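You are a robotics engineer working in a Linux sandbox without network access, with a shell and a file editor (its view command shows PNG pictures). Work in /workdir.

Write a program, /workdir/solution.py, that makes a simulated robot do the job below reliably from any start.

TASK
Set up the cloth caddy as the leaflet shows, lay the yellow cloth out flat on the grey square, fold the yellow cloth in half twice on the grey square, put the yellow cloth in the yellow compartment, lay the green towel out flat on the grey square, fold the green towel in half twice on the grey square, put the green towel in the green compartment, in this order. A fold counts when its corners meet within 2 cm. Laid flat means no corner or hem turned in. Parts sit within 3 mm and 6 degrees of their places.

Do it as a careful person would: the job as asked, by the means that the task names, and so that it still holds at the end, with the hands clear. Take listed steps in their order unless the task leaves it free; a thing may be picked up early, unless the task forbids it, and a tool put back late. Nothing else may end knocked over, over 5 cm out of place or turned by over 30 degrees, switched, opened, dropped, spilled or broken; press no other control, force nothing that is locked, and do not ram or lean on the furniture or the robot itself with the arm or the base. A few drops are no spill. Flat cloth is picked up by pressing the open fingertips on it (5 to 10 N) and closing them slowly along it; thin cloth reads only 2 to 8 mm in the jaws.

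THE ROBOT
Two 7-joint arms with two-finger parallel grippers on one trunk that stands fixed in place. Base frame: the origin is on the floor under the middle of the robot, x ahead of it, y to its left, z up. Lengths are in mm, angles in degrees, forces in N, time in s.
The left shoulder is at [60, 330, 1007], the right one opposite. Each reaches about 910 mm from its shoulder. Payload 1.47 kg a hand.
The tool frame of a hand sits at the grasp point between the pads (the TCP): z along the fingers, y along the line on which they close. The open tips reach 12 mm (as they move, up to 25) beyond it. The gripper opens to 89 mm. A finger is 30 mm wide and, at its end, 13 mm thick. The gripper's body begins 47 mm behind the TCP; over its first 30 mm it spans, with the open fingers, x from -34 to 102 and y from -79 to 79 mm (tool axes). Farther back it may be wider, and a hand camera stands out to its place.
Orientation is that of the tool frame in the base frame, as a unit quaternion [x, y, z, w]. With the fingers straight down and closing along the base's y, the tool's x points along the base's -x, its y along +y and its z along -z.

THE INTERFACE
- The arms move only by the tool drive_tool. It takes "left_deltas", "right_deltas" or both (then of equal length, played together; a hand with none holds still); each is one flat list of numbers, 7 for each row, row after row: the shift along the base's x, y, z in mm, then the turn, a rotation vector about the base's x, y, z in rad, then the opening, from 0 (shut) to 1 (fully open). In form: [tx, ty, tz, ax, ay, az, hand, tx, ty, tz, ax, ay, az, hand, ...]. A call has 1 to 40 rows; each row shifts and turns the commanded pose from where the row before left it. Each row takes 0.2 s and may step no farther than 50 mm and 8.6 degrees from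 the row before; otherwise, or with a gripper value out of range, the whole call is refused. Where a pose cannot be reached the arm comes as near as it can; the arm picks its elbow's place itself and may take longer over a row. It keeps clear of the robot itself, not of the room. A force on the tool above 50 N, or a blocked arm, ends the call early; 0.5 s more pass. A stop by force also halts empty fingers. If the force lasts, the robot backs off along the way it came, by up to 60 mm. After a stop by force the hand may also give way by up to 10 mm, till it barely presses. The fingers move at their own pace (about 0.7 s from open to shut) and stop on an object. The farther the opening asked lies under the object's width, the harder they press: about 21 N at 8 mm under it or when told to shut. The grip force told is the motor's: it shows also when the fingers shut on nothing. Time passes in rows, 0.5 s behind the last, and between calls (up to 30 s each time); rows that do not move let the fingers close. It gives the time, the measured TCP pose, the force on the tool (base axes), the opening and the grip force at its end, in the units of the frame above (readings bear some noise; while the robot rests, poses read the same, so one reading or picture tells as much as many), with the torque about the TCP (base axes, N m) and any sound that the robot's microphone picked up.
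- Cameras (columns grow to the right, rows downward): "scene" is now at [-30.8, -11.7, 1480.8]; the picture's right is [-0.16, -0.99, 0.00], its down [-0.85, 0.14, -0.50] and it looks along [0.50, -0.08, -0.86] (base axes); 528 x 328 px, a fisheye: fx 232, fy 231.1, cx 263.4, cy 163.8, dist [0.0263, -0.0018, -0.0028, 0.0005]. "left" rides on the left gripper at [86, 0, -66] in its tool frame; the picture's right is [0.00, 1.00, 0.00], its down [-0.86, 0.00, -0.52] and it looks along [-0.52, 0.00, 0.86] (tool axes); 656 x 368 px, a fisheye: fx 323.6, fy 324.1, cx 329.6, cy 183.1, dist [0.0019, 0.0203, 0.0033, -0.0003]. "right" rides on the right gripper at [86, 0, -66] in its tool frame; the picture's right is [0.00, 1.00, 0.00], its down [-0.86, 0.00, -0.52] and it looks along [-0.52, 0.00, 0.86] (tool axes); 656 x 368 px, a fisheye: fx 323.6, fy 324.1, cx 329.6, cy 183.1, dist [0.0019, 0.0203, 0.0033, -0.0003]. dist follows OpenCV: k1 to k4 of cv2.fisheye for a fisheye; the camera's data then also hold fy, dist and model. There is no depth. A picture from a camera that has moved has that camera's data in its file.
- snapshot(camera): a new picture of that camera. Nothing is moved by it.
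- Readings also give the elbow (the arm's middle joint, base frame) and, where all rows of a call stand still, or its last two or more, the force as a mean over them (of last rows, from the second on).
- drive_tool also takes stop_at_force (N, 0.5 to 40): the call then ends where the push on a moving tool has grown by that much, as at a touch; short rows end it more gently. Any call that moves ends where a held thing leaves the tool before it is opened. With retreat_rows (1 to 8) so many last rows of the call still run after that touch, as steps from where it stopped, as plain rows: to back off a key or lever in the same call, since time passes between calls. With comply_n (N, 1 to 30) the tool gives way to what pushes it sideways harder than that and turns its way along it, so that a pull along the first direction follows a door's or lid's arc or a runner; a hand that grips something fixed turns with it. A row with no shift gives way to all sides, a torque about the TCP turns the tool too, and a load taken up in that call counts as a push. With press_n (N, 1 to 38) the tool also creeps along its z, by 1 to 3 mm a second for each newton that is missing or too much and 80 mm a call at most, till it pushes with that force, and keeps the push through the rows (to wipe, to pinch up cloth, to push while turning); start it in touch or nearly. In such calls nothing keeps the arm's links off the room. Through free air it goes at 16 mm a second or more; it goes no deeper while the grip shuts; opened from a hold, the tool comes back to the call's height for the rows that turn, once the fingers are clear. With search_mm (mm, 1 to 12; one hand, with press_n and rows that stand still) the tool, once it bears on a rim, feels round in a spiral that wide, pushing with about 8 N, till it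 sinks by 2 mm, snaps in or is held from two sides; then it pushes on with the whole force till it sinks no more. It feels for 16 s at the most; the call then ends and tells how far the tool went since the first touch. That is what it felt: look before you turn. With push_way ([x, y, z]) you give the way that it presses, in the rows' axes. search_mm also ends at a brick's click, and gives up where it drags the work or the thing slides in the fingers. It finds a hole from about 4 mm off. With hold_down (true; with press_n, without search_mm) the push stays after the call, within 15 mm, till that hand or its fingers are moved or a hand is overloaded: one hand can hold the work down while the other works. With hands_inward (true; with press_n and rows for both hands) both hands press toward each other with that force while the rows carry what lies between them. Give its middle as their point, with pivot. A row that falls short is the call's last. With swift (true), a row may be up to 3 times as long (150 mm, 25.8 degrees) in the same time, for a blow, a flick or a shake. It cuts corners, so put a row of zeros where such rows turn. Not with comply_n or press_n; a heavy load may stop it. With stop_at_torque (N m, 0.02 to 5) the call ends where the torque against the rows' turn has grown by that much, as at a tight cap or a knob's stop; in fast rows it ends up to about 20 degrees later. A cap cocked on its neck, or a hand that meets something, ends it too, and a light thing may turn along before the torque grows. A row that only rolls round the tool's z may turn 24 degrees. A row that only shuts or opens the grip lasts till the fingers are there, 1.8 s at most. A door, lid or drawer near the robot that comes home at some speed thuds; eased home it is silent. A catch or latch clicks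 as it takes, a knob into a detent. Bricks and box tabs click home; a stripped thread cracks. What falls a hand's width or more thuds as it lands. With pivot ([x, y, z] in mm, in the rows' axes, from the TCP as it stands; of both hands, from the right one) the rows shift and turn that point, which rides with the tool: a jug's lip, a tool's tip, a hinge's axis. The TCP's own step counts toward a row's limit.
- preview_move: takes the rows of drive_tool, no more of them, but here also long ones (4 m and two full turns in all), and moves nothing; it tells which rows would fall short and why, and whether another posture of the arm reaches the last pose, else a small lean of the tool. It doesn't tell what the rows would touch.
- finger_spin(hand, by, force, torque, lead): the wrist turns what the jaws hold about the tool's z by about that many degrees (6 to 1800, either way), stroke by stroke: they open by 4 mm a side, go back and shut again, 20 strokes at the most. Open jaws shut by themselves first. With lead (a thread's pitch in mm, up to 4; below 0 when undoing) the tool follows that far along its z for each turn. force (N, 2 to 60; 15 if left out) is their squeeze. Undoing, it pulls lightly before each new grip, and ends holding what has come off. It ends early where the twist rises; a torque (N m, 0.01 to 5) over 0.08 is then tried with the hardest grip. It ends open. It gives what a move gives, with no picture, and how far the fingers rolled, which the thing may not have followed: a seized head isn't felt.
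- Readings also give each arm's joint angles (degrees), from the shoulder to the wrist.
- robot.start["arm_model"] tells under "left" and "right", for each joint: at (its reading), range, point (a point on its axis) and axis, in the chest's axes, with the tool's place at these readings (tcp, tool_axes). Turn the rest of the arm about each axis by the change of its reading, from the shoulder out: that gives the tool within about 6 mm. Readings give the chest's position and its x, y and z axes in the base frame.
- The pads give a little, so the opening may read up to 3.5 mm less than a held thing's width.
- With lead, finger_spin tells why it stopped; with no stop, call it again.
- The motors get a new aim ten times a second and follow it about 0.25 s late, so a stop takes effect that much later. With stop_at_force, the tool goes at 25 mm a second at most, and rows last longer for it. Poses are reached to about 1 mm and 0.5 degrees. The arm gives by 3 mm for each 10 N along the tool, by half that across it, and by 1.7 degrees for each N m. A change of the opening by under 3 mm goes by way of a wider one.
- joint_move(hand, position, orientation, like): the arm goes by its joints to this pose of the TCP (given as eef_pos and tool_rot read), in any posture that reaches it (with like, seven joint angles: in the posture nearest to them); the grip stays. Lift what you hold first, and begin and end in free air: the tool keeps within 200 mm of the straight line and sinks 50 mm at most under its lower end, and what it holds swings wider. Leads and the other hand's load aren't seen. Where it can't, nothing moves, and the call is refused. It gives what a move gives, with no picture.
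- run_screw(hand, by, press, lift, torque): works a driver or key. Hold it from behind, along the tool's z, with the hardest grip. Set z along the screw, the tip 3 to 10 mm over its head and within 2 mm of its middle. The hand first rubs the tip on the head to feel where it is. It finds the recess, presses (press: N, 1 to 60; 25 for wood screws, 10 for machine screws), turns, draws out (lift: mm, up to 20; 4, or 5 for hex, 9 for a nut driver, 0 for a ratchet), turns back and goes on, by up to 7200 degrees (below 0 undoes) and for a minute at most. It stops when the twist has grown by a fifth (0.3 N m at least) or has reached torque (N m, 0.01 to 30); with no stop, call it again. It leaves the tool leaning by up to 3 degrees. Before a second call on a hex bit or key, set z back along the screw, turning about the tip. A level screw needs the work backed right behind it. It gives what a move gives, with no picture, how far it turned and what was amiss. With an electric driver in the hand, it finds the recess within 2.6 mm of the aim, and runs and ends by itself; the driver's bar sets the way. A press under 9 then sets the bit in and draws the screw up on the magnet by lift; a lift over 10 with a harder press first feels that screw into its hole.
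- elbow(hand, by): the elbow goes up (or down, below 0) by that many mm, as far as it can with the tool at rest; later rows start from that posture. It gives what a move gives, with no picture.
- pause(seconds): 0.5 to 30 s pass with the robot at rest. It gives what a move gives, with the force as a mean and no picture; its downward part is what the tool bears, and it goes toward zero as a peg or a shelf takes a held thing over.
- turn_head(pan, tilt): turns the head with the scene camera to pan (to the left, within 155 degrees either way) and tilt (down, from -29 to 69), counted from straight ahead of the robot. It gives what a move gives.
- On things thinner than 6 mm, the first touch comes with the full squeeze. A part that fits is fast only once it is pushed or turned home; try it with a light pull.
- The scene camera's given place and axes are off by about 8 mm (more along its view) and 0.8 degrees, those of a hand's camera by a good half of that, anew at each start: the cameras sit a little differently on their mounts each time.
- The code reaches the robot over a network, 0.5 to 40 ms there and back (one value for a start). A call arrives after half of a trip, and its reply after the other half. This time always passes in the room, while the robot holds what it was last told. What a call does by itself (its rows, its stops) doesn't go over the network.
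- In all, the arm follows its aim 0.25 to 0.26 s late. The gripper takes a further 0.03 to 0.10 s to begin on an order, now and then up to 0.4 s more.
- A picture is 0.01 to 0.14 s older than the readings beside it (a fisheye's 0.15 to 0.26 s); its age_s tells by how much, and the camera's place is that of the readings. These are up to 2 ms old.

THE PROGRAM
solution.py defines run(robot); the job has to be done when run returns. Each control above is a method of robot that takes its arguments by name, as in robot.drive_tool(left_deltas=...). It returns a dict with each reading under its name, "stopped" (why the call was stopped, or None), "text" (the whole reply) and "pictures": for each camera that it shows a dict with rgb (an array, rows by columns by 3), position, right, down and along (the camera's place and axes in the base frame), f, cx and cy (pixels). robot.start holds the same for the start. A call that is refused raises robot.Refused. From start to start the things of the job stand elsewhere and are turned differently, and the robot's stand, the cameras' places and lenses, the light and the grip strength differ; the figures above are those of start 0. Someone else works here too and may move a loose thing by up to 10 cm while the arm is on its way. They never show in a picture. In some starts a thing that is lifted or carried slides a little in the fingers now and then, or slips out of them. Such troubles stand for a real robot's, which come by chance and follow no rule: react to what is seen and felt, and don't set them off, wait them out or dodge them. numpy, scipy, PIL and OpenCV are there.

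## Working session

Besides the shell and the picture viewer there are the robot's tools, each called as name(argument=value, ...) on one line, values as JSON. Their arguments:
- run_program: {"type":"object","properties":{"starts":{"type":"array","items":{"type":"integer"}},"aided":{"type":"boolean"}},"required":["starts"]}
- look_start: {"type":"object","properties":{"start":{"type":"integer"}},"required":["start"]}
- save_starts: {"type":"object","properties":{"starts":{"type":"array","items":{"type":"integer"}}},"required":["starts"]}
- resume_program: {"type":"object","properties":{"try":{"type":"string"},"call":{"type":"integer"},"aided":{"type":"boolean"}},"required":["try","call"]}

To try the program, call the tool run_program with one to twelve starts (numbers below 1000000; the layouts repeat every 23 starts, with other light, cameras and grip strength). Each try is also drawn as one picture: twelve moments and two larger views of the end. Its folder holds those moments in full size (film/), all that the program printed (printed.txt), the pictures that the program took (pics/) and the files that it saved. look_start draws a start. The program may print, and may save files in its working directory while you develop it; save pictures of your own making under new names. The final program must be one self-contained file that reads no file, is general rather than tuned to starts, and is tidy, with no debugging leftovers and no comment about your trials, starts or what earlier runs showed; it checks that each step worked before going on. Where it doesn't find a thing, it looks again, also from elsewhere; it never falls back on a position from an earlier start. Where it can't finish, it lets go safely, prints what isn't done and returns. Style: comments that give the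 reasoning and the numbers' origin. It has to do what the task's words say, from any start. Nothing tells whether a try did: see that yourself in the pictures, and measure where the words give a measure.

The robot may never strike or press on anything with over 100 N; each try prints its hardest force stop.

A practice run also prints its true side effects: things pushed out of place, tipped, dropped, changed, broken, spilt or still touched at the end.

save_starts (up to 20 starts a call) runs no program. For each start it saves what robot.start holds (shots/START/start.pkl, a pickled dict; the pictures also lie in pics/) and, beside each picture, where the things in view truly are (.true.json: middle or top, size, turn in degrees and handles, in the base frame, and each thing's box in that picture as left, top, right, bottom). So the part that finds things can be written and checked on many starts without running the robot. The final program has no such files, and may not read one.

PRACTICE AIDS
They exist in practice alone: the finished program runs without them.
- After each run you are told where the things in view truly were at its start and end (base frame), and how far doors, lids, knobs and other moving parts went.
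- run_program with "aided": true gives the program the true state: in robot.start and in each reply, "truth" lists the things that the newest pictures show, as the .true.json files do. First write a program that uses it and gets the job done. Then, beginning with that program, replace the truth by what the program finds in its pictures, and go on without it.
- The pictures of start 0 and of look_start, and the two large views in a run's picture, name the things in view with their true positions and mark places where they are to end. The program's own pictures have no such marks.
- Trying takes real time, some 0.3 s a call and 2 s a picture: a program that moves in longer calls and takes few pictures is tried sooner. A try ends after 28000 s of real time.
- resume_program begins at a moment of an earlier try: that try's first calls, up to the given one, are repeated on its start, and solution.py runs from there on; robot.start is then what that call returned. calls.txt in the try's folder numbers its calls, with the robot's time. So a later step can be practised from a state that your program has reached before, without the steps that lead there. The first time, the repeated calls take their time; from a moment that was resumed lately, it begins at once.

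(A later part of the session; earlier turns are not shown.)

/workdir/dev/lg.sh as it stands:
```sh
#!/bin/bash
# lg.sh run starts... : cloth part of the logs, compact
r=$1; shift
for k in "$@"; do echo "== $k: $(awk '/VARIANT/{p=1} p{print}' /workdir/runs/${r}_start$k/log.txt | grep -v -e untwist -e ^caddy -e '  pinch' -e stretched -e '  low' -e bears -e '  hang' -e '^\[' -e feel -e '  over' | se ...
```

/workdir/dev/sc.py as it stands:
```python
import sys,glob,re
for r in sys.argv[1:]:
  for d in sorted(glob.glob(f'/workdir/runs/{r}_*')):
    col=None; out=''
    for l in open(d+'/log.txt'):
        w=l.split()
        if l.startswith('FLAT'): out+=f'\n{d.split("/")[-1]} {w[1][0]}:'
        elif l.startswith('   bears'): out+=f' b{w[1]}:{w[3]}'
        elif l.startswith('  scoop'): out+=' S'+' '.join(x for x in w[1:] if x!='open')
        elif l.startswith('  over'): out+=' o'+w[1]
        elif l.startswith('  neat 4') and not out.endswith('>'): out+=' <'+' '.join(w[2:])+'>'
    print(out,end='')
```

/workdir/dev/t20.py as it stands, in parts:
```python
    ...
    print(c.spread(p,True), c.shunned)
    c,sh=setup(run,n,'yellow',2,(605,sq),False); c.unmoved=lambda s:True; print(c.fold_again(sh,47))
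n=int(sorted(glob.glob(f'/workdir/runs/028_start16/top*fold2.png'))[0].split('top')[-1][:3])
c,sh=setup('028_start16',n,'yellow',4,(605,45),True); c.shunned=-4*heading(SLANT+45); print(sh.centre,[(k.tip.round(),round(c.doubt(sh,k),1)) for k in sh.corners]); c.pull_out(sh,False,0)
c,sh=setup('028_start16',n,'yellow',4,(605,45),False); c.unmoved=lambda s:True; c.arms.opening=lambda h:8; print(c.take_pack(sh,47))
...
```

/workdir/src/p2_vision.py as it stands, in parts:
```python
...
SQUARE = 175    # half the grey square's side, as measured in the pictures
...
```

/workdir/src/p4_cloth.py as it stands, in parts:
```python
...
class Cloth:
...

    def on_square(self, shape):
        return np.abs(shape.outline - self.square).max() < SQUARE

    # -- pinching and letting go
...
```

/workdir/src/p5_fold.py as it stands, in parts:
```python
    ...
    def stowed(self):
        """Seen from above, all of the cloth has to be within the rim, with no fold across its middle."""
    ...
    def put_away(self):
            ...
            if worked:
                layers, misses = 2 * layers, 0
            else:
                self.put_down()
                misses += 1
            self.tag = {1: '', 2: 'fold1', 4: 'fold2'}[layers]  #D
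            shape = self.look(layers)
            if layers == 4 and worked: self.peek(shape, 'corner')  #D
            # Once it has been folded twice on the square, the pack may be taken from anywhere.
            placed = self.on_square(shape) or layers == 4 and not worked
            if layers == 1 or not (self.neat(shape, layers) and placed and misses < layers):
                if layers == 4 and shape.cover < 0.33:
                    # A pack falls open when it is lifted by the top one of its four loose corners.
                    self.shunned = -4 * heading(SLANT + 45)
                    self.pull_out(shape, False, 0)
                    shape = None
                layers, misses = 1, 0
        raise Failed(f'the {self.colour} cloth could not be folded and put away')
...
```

```bash
cd /workdir/src; python3 - <<'E'
def rep(s,a,b):
    assert s.count(a)==1,(s.count(a),a)
    return s.replace(a,b)
p=open('p4_cloth.py').read()
p=rep(p,"""    def on_square(self, shape):
        return np.abs(shape.outline - self.square).max() < SQUARE
""","""    def on_square(self, shape, tips=0):
        return np.abs(shape.outline - self.square).max() < SQUARE + tips
""")
open('p4_cloth.py','w').write(p)
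p=open('p5_fold.py').read()
p=rep(p,"""            # Once it has been folded twice on the square, the pack may be taken from anywhere.
            placed = self.on_square(shape) or""","""            # A corner's very tip may lie over the edge; a pack, once folded there, may be taken from anywhere.
            placed = self.on_square(shape, 10) or""")
open('p5_fold.py','w').write(p)
E
../dev/mk.sh p1_motion.py p2_vision.py p3_caddy.py p4_cloth.py p5_fold.py; cd ..; sed -i 's/c.shunned=-4\*heading(SLANT+45);/sh.tag=""; c.shunned=-4*heading(SLANT+45);/' dev/t20.py; sed -i 's/c.unmoved=lambda s:True; print(c.fold_again/c.unmoved=lambda s:True; c.arms.opening=lambda h:6; print(c.fold_again/' dev/t20.py; python3 dev/t20.py 2>&1 | cut -c1-150 | tail -42; rm -f log.txt
```

```text
029_start2 {'left': np.float64(92.0), 'right': np.float64(61.0)} [568, 717]
False [0. 0.]
True
029_start4 {'left': np.float64(106.0), 'right': np.float64(41.0)} [543, 658]
False [0. 0.]
True
029_start6 {'left': np.float64(71.0), 'right': np.float64(63.0)} [573, 680]
False [0. 0.]
True
028_start16 {'left': np.float64(68.0), 'right': np.float64(70.0)} [500, 740]
False [0. 0.]
True
[529.45750524 114.40244494] [(array([512., 207.]), np.float64(0.7)), (array([432., 111.]), np.float64(1.9)), (array([537.,  16.]), np.float64(6.7)), (
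right 1 [ 430. -400.  260.] tips [ 430. -400.  236.] [170.   0.  -0.] 89 {} wrist 377
left 11 [520. 175. 114.] tips [520. 175.  90.] [104.   0.  -0.] 46 {} wrist 486
left 3 [519. 177.  33.] tips [519. 177.   9.] [102.   0.  -0.] 46 {} wrist 484
left 1 [519. 177.  24.] tips [519. 177.  -0.] [102.   0.  -0.] 46 {'stop_at_force': 3} wrist 484
left 5 [519. 177.  24.] tips [519. 177.  -0.] [102.   0.  -0.] 0 {'press_n': 7, 'push_way': [0, 0, -1]} wrist 484
left 2 [519. 177.  40.] tips [519. 177.  16.] [102.   0.  -0.] 0 {} wrist 484
left 23 [560. -90. 385.] tips [ 565. -105.  366.] [240.  14. -38.] 0 {} wrist 500
left 13 [560. 265.  36.] tips [560. 255.  14.] [240.   0. -25.] 0 {} wrist 503
left 1 [560. 265.  36.] tips [560. 255.  14.] [240.   0. -25.] 40 {} wrist 503
left 3 [560. 265. 150.] tips [560. 255. 128.] [240.   0. -25.] 40 {} wrist 503
102.0
left 14 [ 483. -220.  114.] tips [ 483. -220.   90.] [95.  0. -0.] 46 {} wrist 694
right 14 [ 430. -400.  260.] tips [ 430. -400.  236.] [170.  -0.   0.] 89 {} wrist 377
left 2 [ 483. -220.  114.] tips [ 483. -220.   90.] [95.  0. -0.] 46 {} wrist 694
left 3 [ 484. -220.   33.] tips [ 484. -220.    9.] [95.  0. -0.] 46 {} wrist 694
left 1 [ 484. -220.   24.] tips [ 484. -220.   -0.] [95.  0. -0.] 46 {'stop_at_force': 3} wrist 694
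left 5 [ 484. -220.   24.] tips [ 484. -220.   -0.] [95.  0. -0.] 0 {'press_n': 7, 'push_way': [0, 0, -1]} wrist 694
left 2 [ 484. -220.   40.] tips [ 484. -220.   16.] [95.  0. -0.] 0 {} wrist 694
left 9 [601. -53.  60.] tips [601. -60.  36.] [ 28.  -0. -15.] 0 {} wrist 623
right 14 [ 684. -218.  114.] tips [ 684. -218.   90.] [271.  -0.  -0.] 46 {} wrist 634
right 3 [ 684. -218.   33.] tips [ 684. -218.    9.] [271.  -0.  -0.] 46 {} wrist 634
right 1 [ 684. -218.   24.] tips [ 684. -218.   -0.] [271.  -0.  -0.] 46 {'stop_at_force': 3} wrist 634
right 5 [ 684. -218.   24.] tips [ 684. -218.   -0.] [271.  -0.  -0.] 0 {'press_n': 7, 'push_way': [0, 0, -1]} wrist 634
right 2 [ 684. -218.   40.] tips [ 684. -218.   16.] [271.  -0.  -0.] 0 {} wrist 634
left 15 [580. -16. 340.] tips [584. -23. 317.] [360.  10. -15.] 0 {} wrist 543
right 15 [ 580. -194.  340.] tips [ 584. -187.  317.] [180.  10.  15.] 0 {} wrist 474
left 2 [580.  36. 340.] tips [584.  30. 317.] [360.  10. -15.] 0 {'stop_at_force': 1.5} wrist 519
right 2 [ 580. -246.  340.] tips [ 584. -240.  317.] [180.  10.  15.] 0 {'stop_at_force': 1.5} wrist 470
False True [0. 0.]
```

run_program(starts=[100,101,102,103,104,105,106,107,108,109,110,111])

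```text
start 100: the program ran to its end; ended at 764 s after 441 calls; force stops 0; side effects: none; picture: runs/030_start100/film.png
truly, at the start (base frame, mm): divider middle [676.0, -542.0, 770.0], turned -35.0 degrees; yellow marker peg middle [492.0, -607.0, 761.0], turned 112.0 degrees; green marker peg middle [433.0, -541.0, 761.0], turned -164.0 degrees; yellow cloth middle [534.0, 263.0, 756.0]; grey square top [605.0, -55.0, 740.0], turned -90.0 degrees; yellow compartment top [526.0, -350.0, 744.0], turned -90.0 degrees; green towel middle [775.0, 284.0, 759.0]; green compartment top [714.0, -350.0, 744.0], turned -90.0 degrees; cloth caddy middle [620.0, -363.0, 762.0], turned -90.0 degrees; marker holder middle [525.0, -530.0, 749.0], turned -90.0 degrees
truly, at the end (base frame, mm): divider middle [621.0, -352.0, 769.0], turned 90.0 degrees; yellow marker peg middle [550.0, -458.0, 777.0], turned -124.0 degrees; green marker peg middle [690.0, -458.0, 777.0], turned -45.0 degrees; yellow cloth middle [525.0, -342.0, 749.0]; grey square top [605.0, -55.0, 740.0], turned -90.0 degrees; yellow compartment top [526.0, -351.0, 744.0], turned -90.0 degrees; green towel middle [718.0, -340.0, 757.0]; green compartment top [714.0, -351.0, 744.0], turned -90.0 degrees; marker holder middle [525.0, -530.0, 749.0], turned -90.0 degrees; cloth caddy middle [620.0, -364.0, 762.0], turned -90.0 degrees; slotted rest middle [676.0, -542.0, 748.0], turned -34.0 degrees
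The caddy is set up, and both cloths lie folded in their compartments.

start 101: the program ran to its end; ended at 750 s after 424 calls; force stops 0; side effects: none; picture: runs/030_start101/film.png
truly, at the start (base frame, mm): divider middle [689.0, -580.0, 770.0], turned -16.0 degrees; yellow marker peg middle [627.0, -501.0, 761.0], turned 3.0 degrees; green marker peg middle [596.0, -656.0, 761.0], turned 7.0 degrees; yellow cloth middle [510.0, 189.0, 757.0]; grey square top [605.0, -55.0, 740.0], turned -90.0 degrees; yellow compartment top [526.0, -350.0, 744.0], turned -90.0 degrees; green towel middle [804.0, 281.0, 759.0]; green compartment top [714.0, -350.0, 744.0], turned -90.0 degrees; marker holder middle [525.0, -530.0, 749.0], turned -90.0 degrees
truly, at the end (base frame, mm): divider middle [621.0, -352.0, 769.0], turned 90.0 degrees; yellow marker peg middle [550.0, -458.0, 777.0], turned 110.0 degrees; green marker peg middle [691.0, -458.0, 777.0], turned 128.0 degrees; yellow cloth middle [528.0, -345.0, 750.0]; grey square top [605.0, -55.0, 740.0], turned -90.0 degrees; yellow compartment top [526.0, -352.0, 744.0], turned -90.0 degrees; green towel middle [718.0, -353.0, 757.0]; green compartment top [714.0, -351.0, 744.0], turned -90.0 degrees; marker holder middle [525.0, -530.0, 749.0], turned -90.0 degrees; cloth caddy middle [620.0, -364.0, 762.0], turned -90.0 degrees; slotted rest middle [688.0, -582.0, 748.0], turned -15.0 degrees
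The caddy is set up, and both cloths lie folded in their compartments.

start 102: the program ran to its end; ended at 1041 s after 574 calls; force stops 0; side effects: none; picture: runs/030_start102/film.png
truly, at the start (base frame, mm): divider middle [727.0, -517.0, 770.0], turned 10.0 degrees; yellow marker peg middle [438.0, -609.0, 761.0], turned 63.0 degrees; green marker peg middle [572.0, -627.0, 761.0], turned 49.0 degrees; yellow cloth middle [558.0, 264.0, 755.0]; grey square top [605.0, -55.0, 740.0], turned -90.0 degrees; yellow compartment top [526.0, -350.0, 744.0], turned -90.0 degrees; green towel middle [789.0, 248.0, 757.0]; green compartment top [714.0, -350.0, 744.0], turned -90.0 degrees; marker holder middle [525.0, -530.0, 749.0], turned -90.0 degrees
truly, at the end (base frame, mm): divider middle [614.0, -358.0, 769.0], turned 90.0 degrees; yellow marker peg middle [543.0, -464.0, 777.0], turned -168.0 degrees; green marker peg middle [684.0, -465.0, 777.0], turned 169.0 degrees; yellow cloth middle [522.0, -348.0, 750.0]; grey square top [605.0, -55.0, 740.0], turned -90.0 degrees; yellow compartment top [520.0, -356.0, 744.0], turned -90.0 degrees; green towel middle [551.0, -56.0, 745.0]; green compartment top [708.0, -358.0, 744.0], turned -90.0 degrees; marker holder middle [525.0, -530.0, 749.0], turned -90.0 degrees; cloth caddy middle [614.0, -370.0, 762.0], turned -90.0 degrees; slotted rest middle [727.0, -517.0, 748.0], turned 10.0 degrees
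Stopped: the green cloth could not be laid flat. Not done: the green towel.

start 103: the program ran to its end; ended at 1046 s after 577 calls; force stops 0; side effects: none; picture: runs/030_start103/film.png
truly, at the start (base frame, mm): divider middle [693.0, -579.0, 770.0], turned 14.0 degrees; yellow marker peg middle [484.0, -670.0, 761.0], turned -122.0 degrees; green marker peg middle [580.0, -684.0, 761.0], turned -147.0 degrees; yellow cloth middle [537.0, 225.0, 757.0]; grey square top [605.0, -105.0, 740.0], turned -90.0 degrees; yellow compartment top [526.0, -400.0, 744.0], turned -90.0 degrees; green towel middle [754.0, 216.0, 758.0]; green compartment top [714.0, -400.0, 744.0], turned -90.0 degrees; cloth caddy middle [620.0, -413.0, 762.0], turned -90.0 degrees; marker holder middle [525.0, -580.0, 749.0], turned -90.0 degrees; slotted rest middle [693.0, -579.0, 748.0], turned 14.0 degrees
truly, at the end (base frame, mm): divider middle [619.0, -400.0, 769.0], turned 90.0 degrees; yellow marker peg middle [549.0, -506.0, 777.0], turned 8.0 degrees; green marker peg middle [689.0, -507.0, 777.0], turned -22.0 degrees; yellow cloth middle [532.0, -400.0, 749.0]; grey square top [605.0, -105.0, 740.0], turned -90.0 degrees; yellow compartment top [525.0, -399.0, 744.0], turned -90.0 degrees; green towel middle [754.0, 216.0, 758.0]; green compartment top [713.0, -400.0, 744.0], turned -90.0 degrees; cloth caddy middle [619.0, -412.0, 762.0], turned -90.0 degrees; marker holder middle [525.0, -580.0, 749.0], turned -90.0 degrees; slotted rest middle [693.0, -579.0, 748.0], turned 13.0 degrees
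Stopped: the green cloth could not be laid flat. Not done: the green towel.

start 104: the program ran to its end; ended at 1038 s after 610 calls; force stops 0; side effects: none; picture: runs/030_start104/film.png
truly, at the start (base frame, mm): divider middle [689.0, -578.0, 770.0], turned 22.0 degrees; yellow marker peg middle [672.0, -680.0, 761.0], turned -18.0 degrees; green marker peg middle [442.0, -687.0, 761.0], turned -9.0 degrees; yellow cloth middle [517.0, 226.0, 758.0]; grey square top [605.0, -105.0, 740.0], turned -90.0 degrees; yellow compartment top [526.0, -400.0, 744.0], turned -90.0 degrees; green towel middle [783.0, 243.0, 757.0]; green compartment top [714.0, -400.0, 744.0], turned -90.0 degrees; marker holder middle [525.0, -580.0, 749.0], turned -90.0 degrees
truly, at the end (base frame, mm): divider middle [620.0, -401.0, 769.0], turned 90.0 degrees; yellow marker peg middle [550.0, -507.0, 777.0], turned 102.0 degrees; green marker peg middle [689.0, -507.0, 777.0], turned 124.0 degrees; yellow cloth middle [524.0, -393.0, 748.0]; grey square top [605.0, -105.0, 740.0], turned -90.0 degrees; yellow compartment top [526.0, -400.0, 744.0], turned -90.0 degrees; green towel middle [577.0, -12.0, 749.0]; green compartment top [714.0, -400.0, 744.0], turned -90.0 degrees; cloth caddy middle [620.0, -413.0, 762.0], turned -90.0 degrees; marker holder middle [525.0, -580.0, 749.0], turned -90.0 degrees; slotted rest middle [689.0, -578.0, 748.0], turned 22.0 degrees
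Stopped: the green cloth could not be laid flat. Not done: the green towel.

start 105: the program ran to its end; ended at 1037 s after 606 calls; force stops 0; side effects: none; picture: runs/030_start105/film.png
truly, at the start (base frame, mm): divider middle [713.0, -573.0, 770.0], turned -13.0 degrees; yellow marker peg middle [518.0, -596.0, 761.0], turned -78.0 degrees; green marker peg middle [495.0, -646.0, 761.0], turned -156.0 degrees; yellow cloth middle [514.0, 198.0, 756.0]; grey square top [605.0, -55.0, 740.0], turned -90.0 degrees; yellow compartment top [526.0, -350.0, 744.0], turned -90.0 degrees; green towel middle [725.0, 200.0, 759.0]; green compartment top [714.0, -350.0, 744.0], turned -90.0 degrees; marker holder middle [525.0, -530.0, 749.0], turned -90.0 degrees
truly, at the end (base frame, mm): divider middle [613.0, -351.0, 769.0], turned 88.0 degrees; yellow marker peg middle [540.0, -454.0, 777.0], turned 41.0 degrees; green marker peg middle [679.0, -459.0, 777.0], turned -30.0 degrees; yellow cloth middle [517.0, -338.0, 750.0]; grey square top [605.0, -55.0, 740.0], turned -90.0 degrees; yellow compartment top [519.0, -347.0, 744.0], turned -92.0 degrees; green towel middle [680.0, -34.0, 752.0]; green compartment top [707.0, -354.0, 744.0], turned -92.0 degrees; marker holder middle [525.0, -530.0, 749.0], turned -90.0 degrees; cloth caddy middle [613.0, -363.0, 762.0], turned -92.0 degrees; slotted rest middle [713.0, -573.0, 748.0], turned -13.0 degrees
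Stopped: the green cloth could not be laid flat. Not done: the green towel.

start 106: the program ran to its end; ended at 615 s after 355 calls; force stops 0; side effects: none; picture: runs/030_start106/film.png
truly, at the start (base frame, mm): divider middle [706.0, -513.0, 770.0], turned 1.0 degrees; yellow marker peg middle [438.0, -621.0, 761.0], turned 113.0 degrees; green marker peg middle [658.0, -603.0, 761.0], turned 148.0 degrees; yellow cloth middle [521.0, 224.0, 755.0]; grey square top [605.0, -55.0, 740.0], turned -90.0 degrees; yellow compartment top [526.0, -350.0, 744.0], turned -90.0 degrees; green towel middle [791.0, 263.0, 761.0]; green compartment top [714.0, -350.0, 744.0], turned -90.0 degrees; cloth caddy middle [620.0, -363.0, 762.0], turned -90.0 degrees
truly, at the end (base frame, mm): divider middle [619.0, -351.0, 769.0], turned 90.0 degrees; yellow marker peg middle [549.0, -457.0, 777.0], turned -120.0 degrees; green marker peg middle [689.0, -457.0, 777.0], turned -99.0 degrees; yellow cloth middle [528.0, -343.0, 750.0]; grey square top [605.0, -55.0, 740.0], turned -90.0 degrees; yellow compartment top [525.0, -350.0, 744.0], turned -90.0 degrees; green towel middle [715.0, -339.0, 757.0]; green compartment top [713.0, -350.0, 744.0], turned -90.0 degrees; marker holder middle [525.0, -530.0, 749.0], turned -90.0 degrees; cloth caddy middle [619.0, -363.0, 762.0], turned -90.0 degrees; slotted rest middle [706.0, -513.0, 748.0], turned 1.0 degrees
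The caddy is set up, and both cloths lie folded in their compartments.

start 107: the program ran to its end; ended at 585 s after 339 calls; force stops 0; side effects: none; picture: runs/030_start107/film.png
truly, at the start (base frame, mm): divider middle [680.0, -446.0, 770.0], turned -6.0 degrees; yellow marker peg middle [539.0, -537.0, 761.0], turned -168.0 degrees; green marker peg middle [458.0, -406.0, 751.0], turned 28.0 degrees; yellow cloth middle [540.0, 296.0, 756.0]; grey square top [605.0, 45.0, 740.0], turned -90.0 degrees; yellow compartment top [526.0, -250.0, 744.0], turned -90.0 degrees; green towel middle [791.0, 350.0, 759.0]; green compartment top [714.0, -250.0, 744.0], turned -90.0 degrees; marker holder middle [480.0, -465.0, 749.0], turned -69.0 degrees
truly, at the end (base frame, mm): divider middle [620.0, -253.0, 769.0], turned 90.0 degrees; yellow marker peg middle [550.0, -360.0, 777.0], turned -55.0 degrees; green marker peg middle [690.0, -360.0, 777.0], turned -167.0 degrees; yellow cloth middle [522.0, -248.0, 749.0]; grey square top [605.0, 45.0, 740.0], turned -90.0 degrees; yellow compartment top [526.0, -252.0, 744.0], turned -90.0 degrees; green towel middle [714.0, -245.0, 756.0]; green compartment top [714.0, -252.0, 744.0], turned -90.0 degrees; marker holder middle [480.0, -465.0, 749.0], turned -69.0 degrees; cloth caddy middle [620.0, -265.0, 762.0], turned -90.0 degrees; slotted rest middle [680.0, -446.0, 748.0], turned -7.0 degrees
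The caddy is set up, and both cloths lie folded in their compartments.

start 108: the program ran to its end; ended at 1055 s after 574 calls; force stops 0; side effects: none; picture: runs/030_start108/film.png
truly, at the start (base frame, mm): divider middle [684.0, -427.0, 770.0], turned -26.0 degrees; yellow marker peg middle [521.0, -526.0, 761.0], turned -6.0 degrees; green marker peg middle [577.0, -564.0, 761.0], turned -50.0 degrees; yellow cloth middle [541.0, 349.0, 756.0]; grey square top [605.0, 45.0, 740.0], turned -90.0 degrees; yellow compartment top [526.0, -250.0, 744.0], turned -90.0 degrees; green towel middle [797.0, 365.0, 758.0]; green compartment top [714.0, -250.0, 744.0], turned -90.0 degrees; cloth caddy middle [620.0, -263.0, 762.0], turned -90.0 degrees; marker holder middle [525.0, -430.0, 749.0], turned -90.0 degrees; slotted rest middle [684.0, -427.0, 748.0], turned -26.0 degrees; leaflet middle [935.0, -89.0, 873.0], turned -93.0 degrees
truly, at the end (base frame, mm): divider middle [620.0, -251.0, 769.0], turned 90.0 degrees; yellow marker peg middle [550.0, -357.0, 777.0], turned 106.0 degrees; green marker peg middle [690.0, -358.0, 777.0], turned 64.0 degrees; yellow cloth middle [542.0, 20.0, 746.0]; grey square top [605.0, 45.0, 740.0], turned -90.0 degrees; yellow compartment top [526.0, -250.0, 744.0], turned -90.0 degrees; green towel middle [797.0, 365.0, 758.0]; green compartment top [714.0, -251.0, 744.0], turned -90.0 degrees; marker holder middle [525.0, -430.0, 749.0], turned -90.0 degrees; cloth caddy middle [620.0, -264.0, 762.0], turned -90.0 degrees; slotted rest middle [684.0, -427.0, 748.0], turned -26.0 degrees
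Stopped: the yellow cloth could not be laid flat. Not done: the yellow cloth, the green towel.

start 109: the program ran to its end; ended at 854 s after 491 calls; force stops 0; side effects: none; picture: runs/030_start109/film.png
truly, at the start (base frame, mm): divider middle [775.0, -439.0, 770.0], turned -23.0 degrees; yellow marker peg middle [654.0, -471.0, 761.0], turned -24.0 degrees; green marker peg middle [445.0, -446.0, 761.0], turned -18.0 degrees; yellow cloth middle [562.0, 306.0, 754.0]; grey square top [605.0, 45.0, 740.0], turned -90.0 degrees; yellow compartment top [526.0, -250.0, 744.0], turned -90.0 degrees; green towel middle [796.0, 359.0, 758.0]; green compartment top [714.0, -250.0, 744.0], turned -90.0 degrees; marker holder middle [525.0, -430.0, 749.0], turned -90.0 degrees
truly, at the end (base frame, mm): divider middle [619.0, -252.0, 769.0], turned 90.0 degrees; yellow marker peg middle [549.0, -358.0, 777.0], turned 79.0 degrees; green marker peg middle [690.0, -358.0, 777.0], turned 88.0 degrees; yellow cloth middle [525.0, -249.0, 751.0]; grey square top [605.0, 45.0, 740.0], turned -90.0 degrees; yellow compartment top [526.0, -251.0, 744.0], turned -90.0 degrees; green towel middle [720.0, -244.0, 758.0]; green compartment top [714.0, -251.0, 744.0], turned -90.0 degrees; marker holder middle [525.0, -430.0, 749.0], turned -90.0 degrees; cloth caddy middle [620.0, -264.0, 762.0], turned -90.0 degrees; slotted rest middle [775.0, -440.0, 748.0], turned -23.0 degrees
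The caddy is set up, and both cloths lie folded in their compartments.

start 110: the program ran to its end; ended at 1030 s after 580 calls; force stops 0; side effects: none; picture: runs/030_start110/film.png
truly, at the start (base frame, mm): divider middle [711.0, -520.0, 770.0], turned 4.0 degrees; yellow marker peg middle [442.0, -525.0, 761.0], turned -62.0 degrees; green marker peg middle [527.0, -610.0, 761.0], turned 71.0 degrees; yellow cloth middle [567.0, 201.0, 758.0]; grey square top [605.0, -55.0, 740.0], turned -90.0 degrees; yellow compartment top [526.0, -350.0, 744.0], turned -90.0 degrees; green towel middle [792.0, 246.0, 758.0]; green compartment top [714.0, -350.0, 744.0], turned -90.0 degrees; marker holder middle [525.0, -530.0, 749.0], turned -90.0 degrees
truly, at the end (base frame, mm): divider middle [620.0, -355.0, 769.0], turned 90.0 degrees; yellow marker peg middle [551.0, -462.0, 777.0], turned 56.0 degrees; green marker peg middle [690.0, -461.0, 777.0], turned -168.0 degrees; yellow cloth middle [522.0, 84.0, 754.0]; grey square top [605.0, -55.0, 740.0], turned -90.0 degrees; yellow compartment top [526.0, -354.0, 744.0], turned -90.0 degrees; green towel middle [792.0, 246.0, 758.0]; green compartment top [714.0, -354.0, 744.0], turned -90.0 degrees; marker holder middle [525.0, -530.0, 749.0], turned -90.0 degrees; cloth caddy middle [620.0, -367.0, 762.0], turned -90.0 degrees; slotted rest middle [711.0, -520.0, 748.0], turned 4.0 degrees
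Stopped: the yellow cloth could not be laid flat. Not done: the yellow cloth, the green towel.

start 111: the program ran to its end; ended at 1025 s after 551 calls; force stops 0; side effects: none; picture: runs/030_start111/film.png
truly, at the start (base frame, mm): divider middle [726.0, -510.0, 770.0], turned 3.0 degrees; yellow marker peg middle [505.0, -600.0, 761.0], turned -5.0 degrees; green marker peg middle [681.0, -609.0, 761.0], turned 147.0 degrees; yellow cloth middle [536.0, 160.0, 759.0]; grey square top [605.0, -55.0, 740.0], turned -90.0 degrees; yellow compartment top [526.0, -350.0, 744.0], turned -90.0 degrees; green towel middle [789.0, 286.0, 759.0]; green compartment top [714.0, -350.0, 744.0], turned -90.0 degrees; marker holder middle [525.0, -530.0, 749.0], turned -90.0 degrees
truly, at the end (base frame, mm): divider middle [620.0, -351.0, 769.0], turned 90.0 degrees; yellow marker peg middle [550.0, -457.0, 777.0], turned 116.0 degrees; green marker peg middle [690.0, -457.0, 777.0], turned -100.0 degrees; yellow cloth middle [525.0, -343.0, 750.0]; grey square top [605.0, -55.0, 740.0], turned -90.0 degrees; yellow compartment top [526.0, -350.0, 744.0], turned -90.0 degrees; green towel middle [789.0, 286.0, 759.0]; green compartment top [714.0, -350.0, 744.0], turned -90.0 degrees; marker holder middle [525.0, -530.0, 749.0], turned -90.0 degrees; cloth caddy middle [620.0, -363.0, 762.0], turned -90.0 degrees; slotted rest middle [726.0, -510.0, 748.0], turned 3.0 degrees
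Stopped: the green cloth could not be laid flat. Not done: the green towel.
```

```bash
cd /workdir; dev/lg.sh 030 100 101 102 103 104 105 106 107 108 109 110 111 | sed -E 's/ u 0//g; s/STOP [0-9]+ stopped in row [0-9]+/STOP/g' | cut -c1-1500; grep -h -e "DIVIDER done" -e "PEG done green" runs/030_start1*/log.txt | awk '{printf "%s ", $NF}'
```

```text
== 100: VARIANT 027:0.38 029_d:0.43 032_s:0.62 035_s:0.98 FLAT <1True@342> 037fold1:0.49 neat 2 [-1.3, -4.1] 0.97 0 sc 6.3 <2True@368> 042fold2:0.24 neat 4 [-1.4, -5.3] 0.96 0 sc 8.8 laid 8.5 stowed 69.1 0 <4True@412> VARIANT 052:0.35 054_d:0.52 057_s:1.0 FLAT <1True@496> 059fold1:0.51 neat 2 [-2.3, -3.5] 0.96 0 sc 10.4 <2True@522> 064fold2:0.26 neat 4 [1.7, -5.2] 0.94 228 068_t:0.45 070_d:0.42 073_x:0.53 076_s:0.99 FLAT <1True@692> 078fold1:0.51 neat 2 [-3.1, -3.5] 0.97 0 sc 10.5 <2True@717> 083fold2:0.26 neat 4 [5.6, -5.8] 0.93 0 sc 9.7 laid 9.1 stowed 74.19 0 <4True@761> END 763.6 
== 101: VARIANT 027:0.37 030_d:0.41 034_s:0.35 036_t:0.43 crowded 129.37 039_x:0.43 crowded 142.39 042_x:0.38 044_d:0.45 047_s:0.93 050_s:0.98 FLAT <1True@512> 052fold1:0.5 neat 2 [-1.9, -4.4] 0.98 0 sc 5.8 <2True@537> 057fold2:0.25 neat 4 [-1.2, -2.8] 0.96 0 sc 8.1 laid 8.1 stowed 67.22 0 <4True@585> VARIANT 067:0.35 069_d:0.6 072_s:0.99 FLAT <1True@676> 074fold1:0.51 neat 2 [0.2, -5.5] 0.97 0 sc 12.8 <2True@702> 079fold2:0.26 neat 4 [1.2, -9.6] 0.96 0 sc 11.7 laid 10.4 stowed 78.23 0 <4True@747> END 750.2 
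== 102: VARIANT 029:0.38 031_d:0.36 034_s:0.99 FLAT <1True@337> 036fold1:0.5 neat 2 [-0.9, -2.6] 0.98 0 sc 6.3 <2True@363> 041fold2:0.25 neat 4 [0.0, -1.6] 0.96 0 sc 8.4 laid 7.8 stowed 67.92 0 <4True@408> VARIANT 051:0.4 053_d:0.44 crowded 138.4 057_x:0.46 059_t:0.41 063_s:0.81 066_s:0.97 069_s:1.01 FLAT <1True@662> 071fold1:0.51 neat 2 [-1.4, -5.4] 0.97 0 sc 8.4 <2True@686> 076fold2:0.27 neat 4 [1.7, -2.9] 0.95 74 080_t:0.42 083_d:0.39 crowded 106.68 087_x:0.43 089_t:0.4 092_s:0.52 crowded 103.24 096_x:0.47 099_t:0.42 102_d:0.37 106_s:0.45 109_t:0.5 112_s:0.79 FAILED the green cloth could not be laid flat END 1040.5 
== 103: VARIANT 028:0.34 031_d:0.27 035_x:0.39 038_t:0.39 040_d:0.4 crowded 141.33 043_x:0.4 045_t:0.36 049_x:0.36 052_d:0.25 055_t:0.32 057_d:0.31 crowded 103.37 061_x:0.39 063_t:0.28 067_s:0.33 070_x:0.33 072_d:0.3 075_s:0.5 078_x:0.36 081_t:0.24 083_d:0.23 087_s:0.47 090_x:0.79 093_s:0.96 096_s:0.97 FLAT <1True@968> 098fold1:0.49 neat 2 [-3.9, -5.7] 0.99 0 sc 5.3 <2True@993> 103fold2:0.25 neat 4 [-3.3, -4.3] 0.97 0 sc 8.8 laid 8.2 stowed 73.83 0 <4True@1037> VARIANT 113:0.36 FAILED the green cloth could not be laid flat END 1045.8 
== 104: VARIANT 029:0.35 031_d:0.7 034_s:0.97 FLAT <1True@308> 036fold1:0.49 neat 2 [-3.7, -4.7] 0.98 0 sc 6.9 <2True@333> 041fold2:0.25 neat 4 [-3.8, -4.5] 0.98 0 sc 8.5 laid 8.2 stowed 67.01 0 <4True@375> VARIANT 051:0.39 053_d:0.6 056_s:1.0 FLAT <1True@463> 058fold1:0.51 neat 2 [-1.3, -5.1] 0.97 0 sc 7.4 <2False@481> 061fold1:0.51 neat 2 [-5.4, -2.5] 0.96 0 sc 7.6 <2False@497> 064fold1:0.5 neat 2 [-6.1, -2.9] 0.95 0 068_s:0.48 crowded 141.09 071_x:0.48 073_t:0.38 076_s:0.92 079_s:1.01 FLAT <1True@682> 081fold1:0.52 neat 2 [-2.1, -4.2] 0.97 0 sc 7.1 <2False@698> 084fold1:0.51 neat 2 [-6.6, -4.2] 0.98 0 sc 7.6 <2False@713> 087fold1:0.51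 neat 2 [-4.5, -5.3] 0.98 0 090_s:1.01 FLAT <1True@780> 092fold1:0.51 neat 2 [-1.1, -5.1] 0.97 0 sc 7.9 <2False@797> 095fold1:0.51 neat 2 [-6.0, -5.2] 0.97 0 sc 8.3 <2True@824> 100fold2:0.25 neat 4 [-0.5, -8.3] 0.95 111 104_t:0.49 107_d:0.39 111_x:0.46 113_t:0.38 116_x:0.53 120_x:0.43 122_t:0.51 FAILED the green cloth could not be laid flat END 1038.2 
== 105: VARIANT 030:0.38 032_d:0.58 035_s:0.98 FLAT <1True@381> 037fold1:0.5 neat 2 [-2.7, -3.8] 0.99 0 sc 8.0 <2True@410> 042fold2:0.25 neat 4 [-0.7, -4.2] 0.96 0 sc 8.7 laid 8.2 stowed 67.56 0 <4True@457> VARIANT SHORT 255 left 052:0.38 054_d:0.57 057_s:0.99 FLAT <1True@550> 059fold1:0.51 neat 2 [-3.5, -6.7] 0.98 0 sc 7.0 <2False@565> 062fold1:0.5 neat 2 [-7.2, -5.0] 0.97 0 sc 7.6 <2False@581> 065fold1:0.49 neat 2 [-8.3, -5.4] 0.96 83 069_s:0.5 073_s:0.49 076_t:0.41 079_s:0.65 082_s:0.99 FLAT <1True@792> 084fold1:0.51 neat 2 [-4.3, -4.2] 0.97 0 sc 5.7 <2False@807> 087fold1:0.5 neat 2 [-7.5, -5.9] 0.98 0 sc 8.3 <2True@834> 092fold2:0.26 neat 4 [5.0, -6.7] 0.94 53 096_t:0.51 098_d:0.48 102_s:0.49 104_t:0.39 108_s:0.43 112_s:0.5 FAILED the green cloth could not be laid flat END 1037.1 
== 106: VARIANT 027:0.38 030_d:0.36 034_x:0.59 037_s:0.96 040_s:1.0 FLAT <1True@381> 042fold1:0.5 neat 2 [0.1, -3.3] 0.98 0 sc 6.6 <2True@406> 047fold2:0.26 neat 4 [4.8, -2.3] 0.97 0 sc 8.5 laid 8.0 stowed 69.02 0 <4True@450> VARIANT 057:0.33 059_d:0.61 062_s:0.98 FLAT <1True@544> 064fold1:0.5 neat 2 [-2.8, -6.1] 0.97 0 sc 11.6 <2True@569> 069fold2:0.26 neat 4 [2.0, -8.5] 0.96 0 u 9 sc 12.0 laid 12.0 stowed 85.0 0 <4True@613> END 614.9 
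== 107: VARIANT 031:0.37 033_d:0.53 036_s:0.97 FLAT <1True@353> 038fold1:0.49 neat 2 [-2.7, -4.5] 0.98 0 sc 7.4 <2True@380> 043fold2:0.25 neat 4 [-3.2, -4.3] 0.98 0 sc 8.5 laid 8.2 stowed 67.11 0 <4True@427> VARIANT 053:0.38 055_d:0.54 058_s:1.0 FLAT <1True@511> 060fold1:0.51 neat 2 [-0.4, -4.6] 0.97 0 sc 10.0 <2True@536> 065fold2:0.26 neat 4 [0.4, -7.0] 0.95 0 sc 9.6 laid 8.5 stowed 70.08 0 <4True@582> END 585.1 
== 108: VARIANT 027:0.36 030_d:0.41 033_s:0.64 036_s:0.95 039_s:0.99 FLAT <1True@412> 041fold1:0.5 neat 2 [0.2, -2.7] 0.98 0 sc 2.8 <2False@430> 044fold1:0.48 neat 2 [-2.2, -2.8] 0.94 0 u 43 sc 3.5 <2False@448> 047fold1:0.45 neat 2 [-15.6, -0.8] 0.92 119 050_s:0.54 054_s:0.38 056_t:0.3 060_x:0.32 063_x:0.32 065_d:0.35 crowded 108.29 068_x:0.34 072_x:0.33 074_t:0.33 078_s:0.44 081_s:0.5 085_s:0.49 087_t:0.48 091_s:0.54 094_s:0.71 097_s:0.74 FAILED the yellow cloth could not be laid flat END 1054.6 
== 109: VARIANT 028:0.41 031_d:0.42 034_s:0.98 FLAT <1True@309> 036fold1:0.49 neat 2 [-4.0, -4.8] 0.98 0 sc 3.1 <2False@328> 039fold1:0.45 neat 2 [-15.8, -3.0] 0.94 415 042_s:0.96 045_s:0.97 FLAT <1True@435> 047fold1:0.49 neat 2 [-1.0, -6.0] 0.98 0 sc 3.9 <2False@452> 050fold1:0.47 neat 2 [-6.8, -5.9] 0.96 0 sc 3.3 <2False@470> 053fold1:0.47 neat 2 [-8.7, -5.6] 0.96 9 056_s:0.94 059_s:0.97 FLAT <1True@580> 061fold1:0.5 neat 2 [1.3, -4.3] 0.97 0 sc 6.6 <2True@608> 066fold2:0.25 neat 4 [-0.7, -1.0] 0.95 27 sc 3.5 <4False@642> 071fold2:0.24 neat 4 [-0.3, -2.9] 0.94 28 sc 6.2 laid 7.0 stowed 67.05 0 <4True@692> VARIANT 080:0.36 082_d:0.48 085_s:1.0 FLAT <1True@779> 087fold1:0.51 neat 2 [1.1, -5.4] 0.97 0 sc 8.5 <2True@807> 092fold2:0.26 neat 4 [-1.0, -2.1] 0.94 1 sc 13.1 laid 12.1 stowed 72.95 0 <4True@851> END 853.9 
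== 110: VARIANT 027:0.35 029_d:0.4 033_x:0.41 035_t:0.47 crowded 116.83 038_x:0.44 042_s:0.64 045_x:0.64 048_s:0.97 FLAT <1True@465> 050fold1:0.49 neat 2 [-2.8, -4.6] 0.98 0 sc 2.7 <2False@479> 053fold1:0.45 neat 2 [-17.2, -1.7] 0.92 348 056_s:0.98 059_s:0.97 062_k:0.98 FLAT <1True@624> 064fold1:0.5 neat 2 [-1.8, -3.6] 0.98 0 sc 5.9 <2True@648> 069fold2:0.25 neat 4 [-0.6, -1.9] 0.95 76 072_t:0.41 076_s:0.59 crowded 147.66 080_x:0.62 crowded 143.01 083_x:0.49 085_t:0.33 crowded 145.63 088_x:0.34 crowded 131.98 091_x:0.34 093_t:0.45 096_s:0.58 099_x:0.54 101_t:0.29 104_t:0.37 FAILED the yellow cloth could not be laid flat END 1030.0 
== 111: VARIANT 027:0.36 029_d:0.46 033_s:0.85 036_s:0.91 crowded 145.46 040_x:0.94 043_s:0.97 046_k:0.97 FLAT <1True@457> 048fold1:0.49 neat 2 [-2.3, -4.2] 0.98 0 sc 6.2 <2True@482> 053fold2:0.25 neat 4 [-0.8, -3.7] 0.97 44 056_t:0.29 060_s:0.28 063_x:0.3 065_t:0.26 crowded 148.76 068_x:0.28 crowded 138.2 071_x:0.3 073_d:0.3 076_x:0.28 079_x:0.27 081_t:0.47 084_s:0.78 087_s:0.95 090_s:0.97 FLAT <1True@945> 092fold1:0.49 neat 2 [-1.9, -3.9] 0.97 0 sc 7.3 <2True@969> 097fold2:0.25 neat 4 [-0.6, -3.7] 0.96 0 sc 8.8 laid 8.3 stowed 66.0 0 <4True@1014> VARIANT 107:0.35 FAILED the green cloth could not be laid flat END 1025.2 
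118.4 214.0 122.5 214.9 129.9 236.2 134.6 229.8 122.7 212.8 121.4 290.4 121.6 213.9 120.6 258.4 124.5 218.3 122.8 208.7 126.5 217.3 122.9 213.8 
```

```bash
cd /workdir; python3 dev/sc.py 030 | cut -c1-260
```

```text
030_start100 y: b3.2:0.09 S47 7.8 6.3 o6.0 <[-1.4, -5.3] 0.96 0> b3.8:-0.7 b2.89:-0.38 S47 9.3 8.8
030_start100 g: b7.6:-0.2 S47 11.4 10.4 o10.4 <[1.7, -5.2] 0.94 228>
030_start100 g: b7.6:-0.12 S47 12.2 10.5 o8.2 <[5.6, -5.8] 0.93 0> b13.6:-0.33 S47 12.0 9.7
030_start101 y: b3.2:-0.05 S47 6.8 5.8 o5.1 <[-1.2, -2.8] 0.96 0> b3.8:-0.56 b3.08:-0.59 b2.31:-0.34 S47 8.5 8.1
030_start101 g: b7.6:-0.13 S47 13.3 12.8 o12.8 <[1.2, -9.6] 0.96 0> b13.6:0.23 S47 14.9 11.7
030_start102 y: b3.2:-0.18 S47 7.6 6.3 o5.7 <[0.0, -1.6] 0.96 0> b3.8:-0.7 b2.89:-0.29 S47 8.9 8.4
030_start102 g: b7.6:-0.1 S47 9.9 8.4 o7.1 <[1.7, -2.9] 0.95 74>
030_start103 y: b3.2:0.01 S47 7.9 5.3 o4.8 <[-3.3, -4.3] 0.97 0> b3.8:-0.56 b3.08:-0.45 S47 10.2 8.8
030_start104 y: b3.2:-0.08 S47 7.3 6.9 o6.2 <[-3.8, -4.5] 0.98 0> b3.8:-0.49 S47 8.6 8.5
030_start104 g: b7.6:0.01 S47 9.3 7.4 b7.6:0.02 S53 9.8 7.6
030_start104 g: b7.6:-0.18 S47 8.4 7.1 b7.6:-0.02 S53 10.9 7.6
030_start104 g: b7.6:-0.13 S47 8.6 7.9 b7.6:0.08 S53 12.5 8.3 o7.3 <[-0.5, -8.3] 0.95 111>
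030_start105 y: b3.2:0.05 S47 8.6 8.0 o5.5 <[-0.7, -4.2] 0.96 0> b3.8:-0.58 b3.04:-0.53 b2.36:-0.27 S47 8.7 8.7
030_start105 g: b7.6:-0.06 S47 8.8 7.0 b7.6:0.06 S53 10.0 7.6
030_start105 g: b7.6:-0.22 S47 7.6 5.7 b7.6:-0.09 S53 10.7 8.3 o7.6 <[5.0, -6.7] 0.94 53>
030_start106 y: b3.2:0.06 S47 7.2 6.6 o5.8 <[4.8, -2.3] 0.97 0> b3.8:-0.56 b3.07:-0.45 S47 9.9 8.5
030_start106 g: b7.6:-0.05 S47 11.7 11.6 o12.7 <[2.0, -8.5] 0.96 0> b13.6:-0.26 S47 13.3 12.0
030_start107 y: b3.2:-0.23 S47 7.4 7.4 o6.4 <[-3.2, -4.3] 0.98 0> b3.8:-0.6 b3.02:-0.59 b2.25:0.02 S47 10.7 8.5
030_start107 g: b7.6:-0.09 S47 10.7 10.0 o8.9 <[0.4, -7.0] 0.95 0> b13.6:0.33 S47 14.3 9.6
030_start108 y: b3.2:-0.09 S47 5.1 2.8 b3.2:0.19 S53 9.9 3.5
030_start109 y: b3.2:-0.13 S47 7.8 3.1
030_start109 y: b3.2:-0.03 S47 5.8 3.9 b3.2:-0.11 S53 3.3 3.3
030_start109 y: b3.2:-0.07 S47 7.4 6.6 o6.2 <[-0.7, -1.0] 0.95 27> b3.8:-0.77 b2.8:-0.5 b2.15:0.11 S47 7.9 3.5 <[-0.3, -2.9] 0.94 28> b3.8:-0.65 b2.96:-0.52 b2.28:-0.11 S53 12.9 6.2
030_start109 g: b7.6:-0.14 S47 9.6 8.5 o7.0 <[-1.0, -2.1] 0.94 1> b13.6:-0.36 S47 14.0 13.1
030_start110 y: b3.2:-0.07 S47 5.6 2.7
030_start110 y: b3.2:0.14 S47 7.1 5.9 o5.2 <[-0.6, -1.9] 0.95 76>
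030_start111 y: b3.2:-0.04 S47 6.9 6.2 o5.3 <[-0.8, -3.7] 0.97 44>
030_start111 y: b3.2:-0.01 S47 7.9 7.3 o6.2 <[-0.6, -3.7] 0.96 0> b3.8:-0.56 b3.07:-0.49 S47 8.8 8.8
```

```bash
cd /workdir; python3 dev/t12.py both fold2 030:100,101,102,103,104,105,106,107,109,110,111; python3 - <<'E'
import cv2,glob,numpy as np
fs=sorted(glob.glob('runs/030_start*/peek*stowed.png')); ims=[]
for f in fs:
    im=cv2.imread(f)[43:323,188:468]; im=cv2.resize(im,(380,380),interpolation=cv2.INTER_CUBIC); cv2.putText(im,f[14:17]+f[22:25],(4,14),0,0.5,(0,0,255),1); ims.append(im)
while len(ims)%5: ims.append(ims[0]*0)
cv2.imwrite('dev/m.png',np.vstack([np.hstack(ims[i:i+5]) for i in range(0,len(ims),5)]))
E
```

```text
(no output)
```

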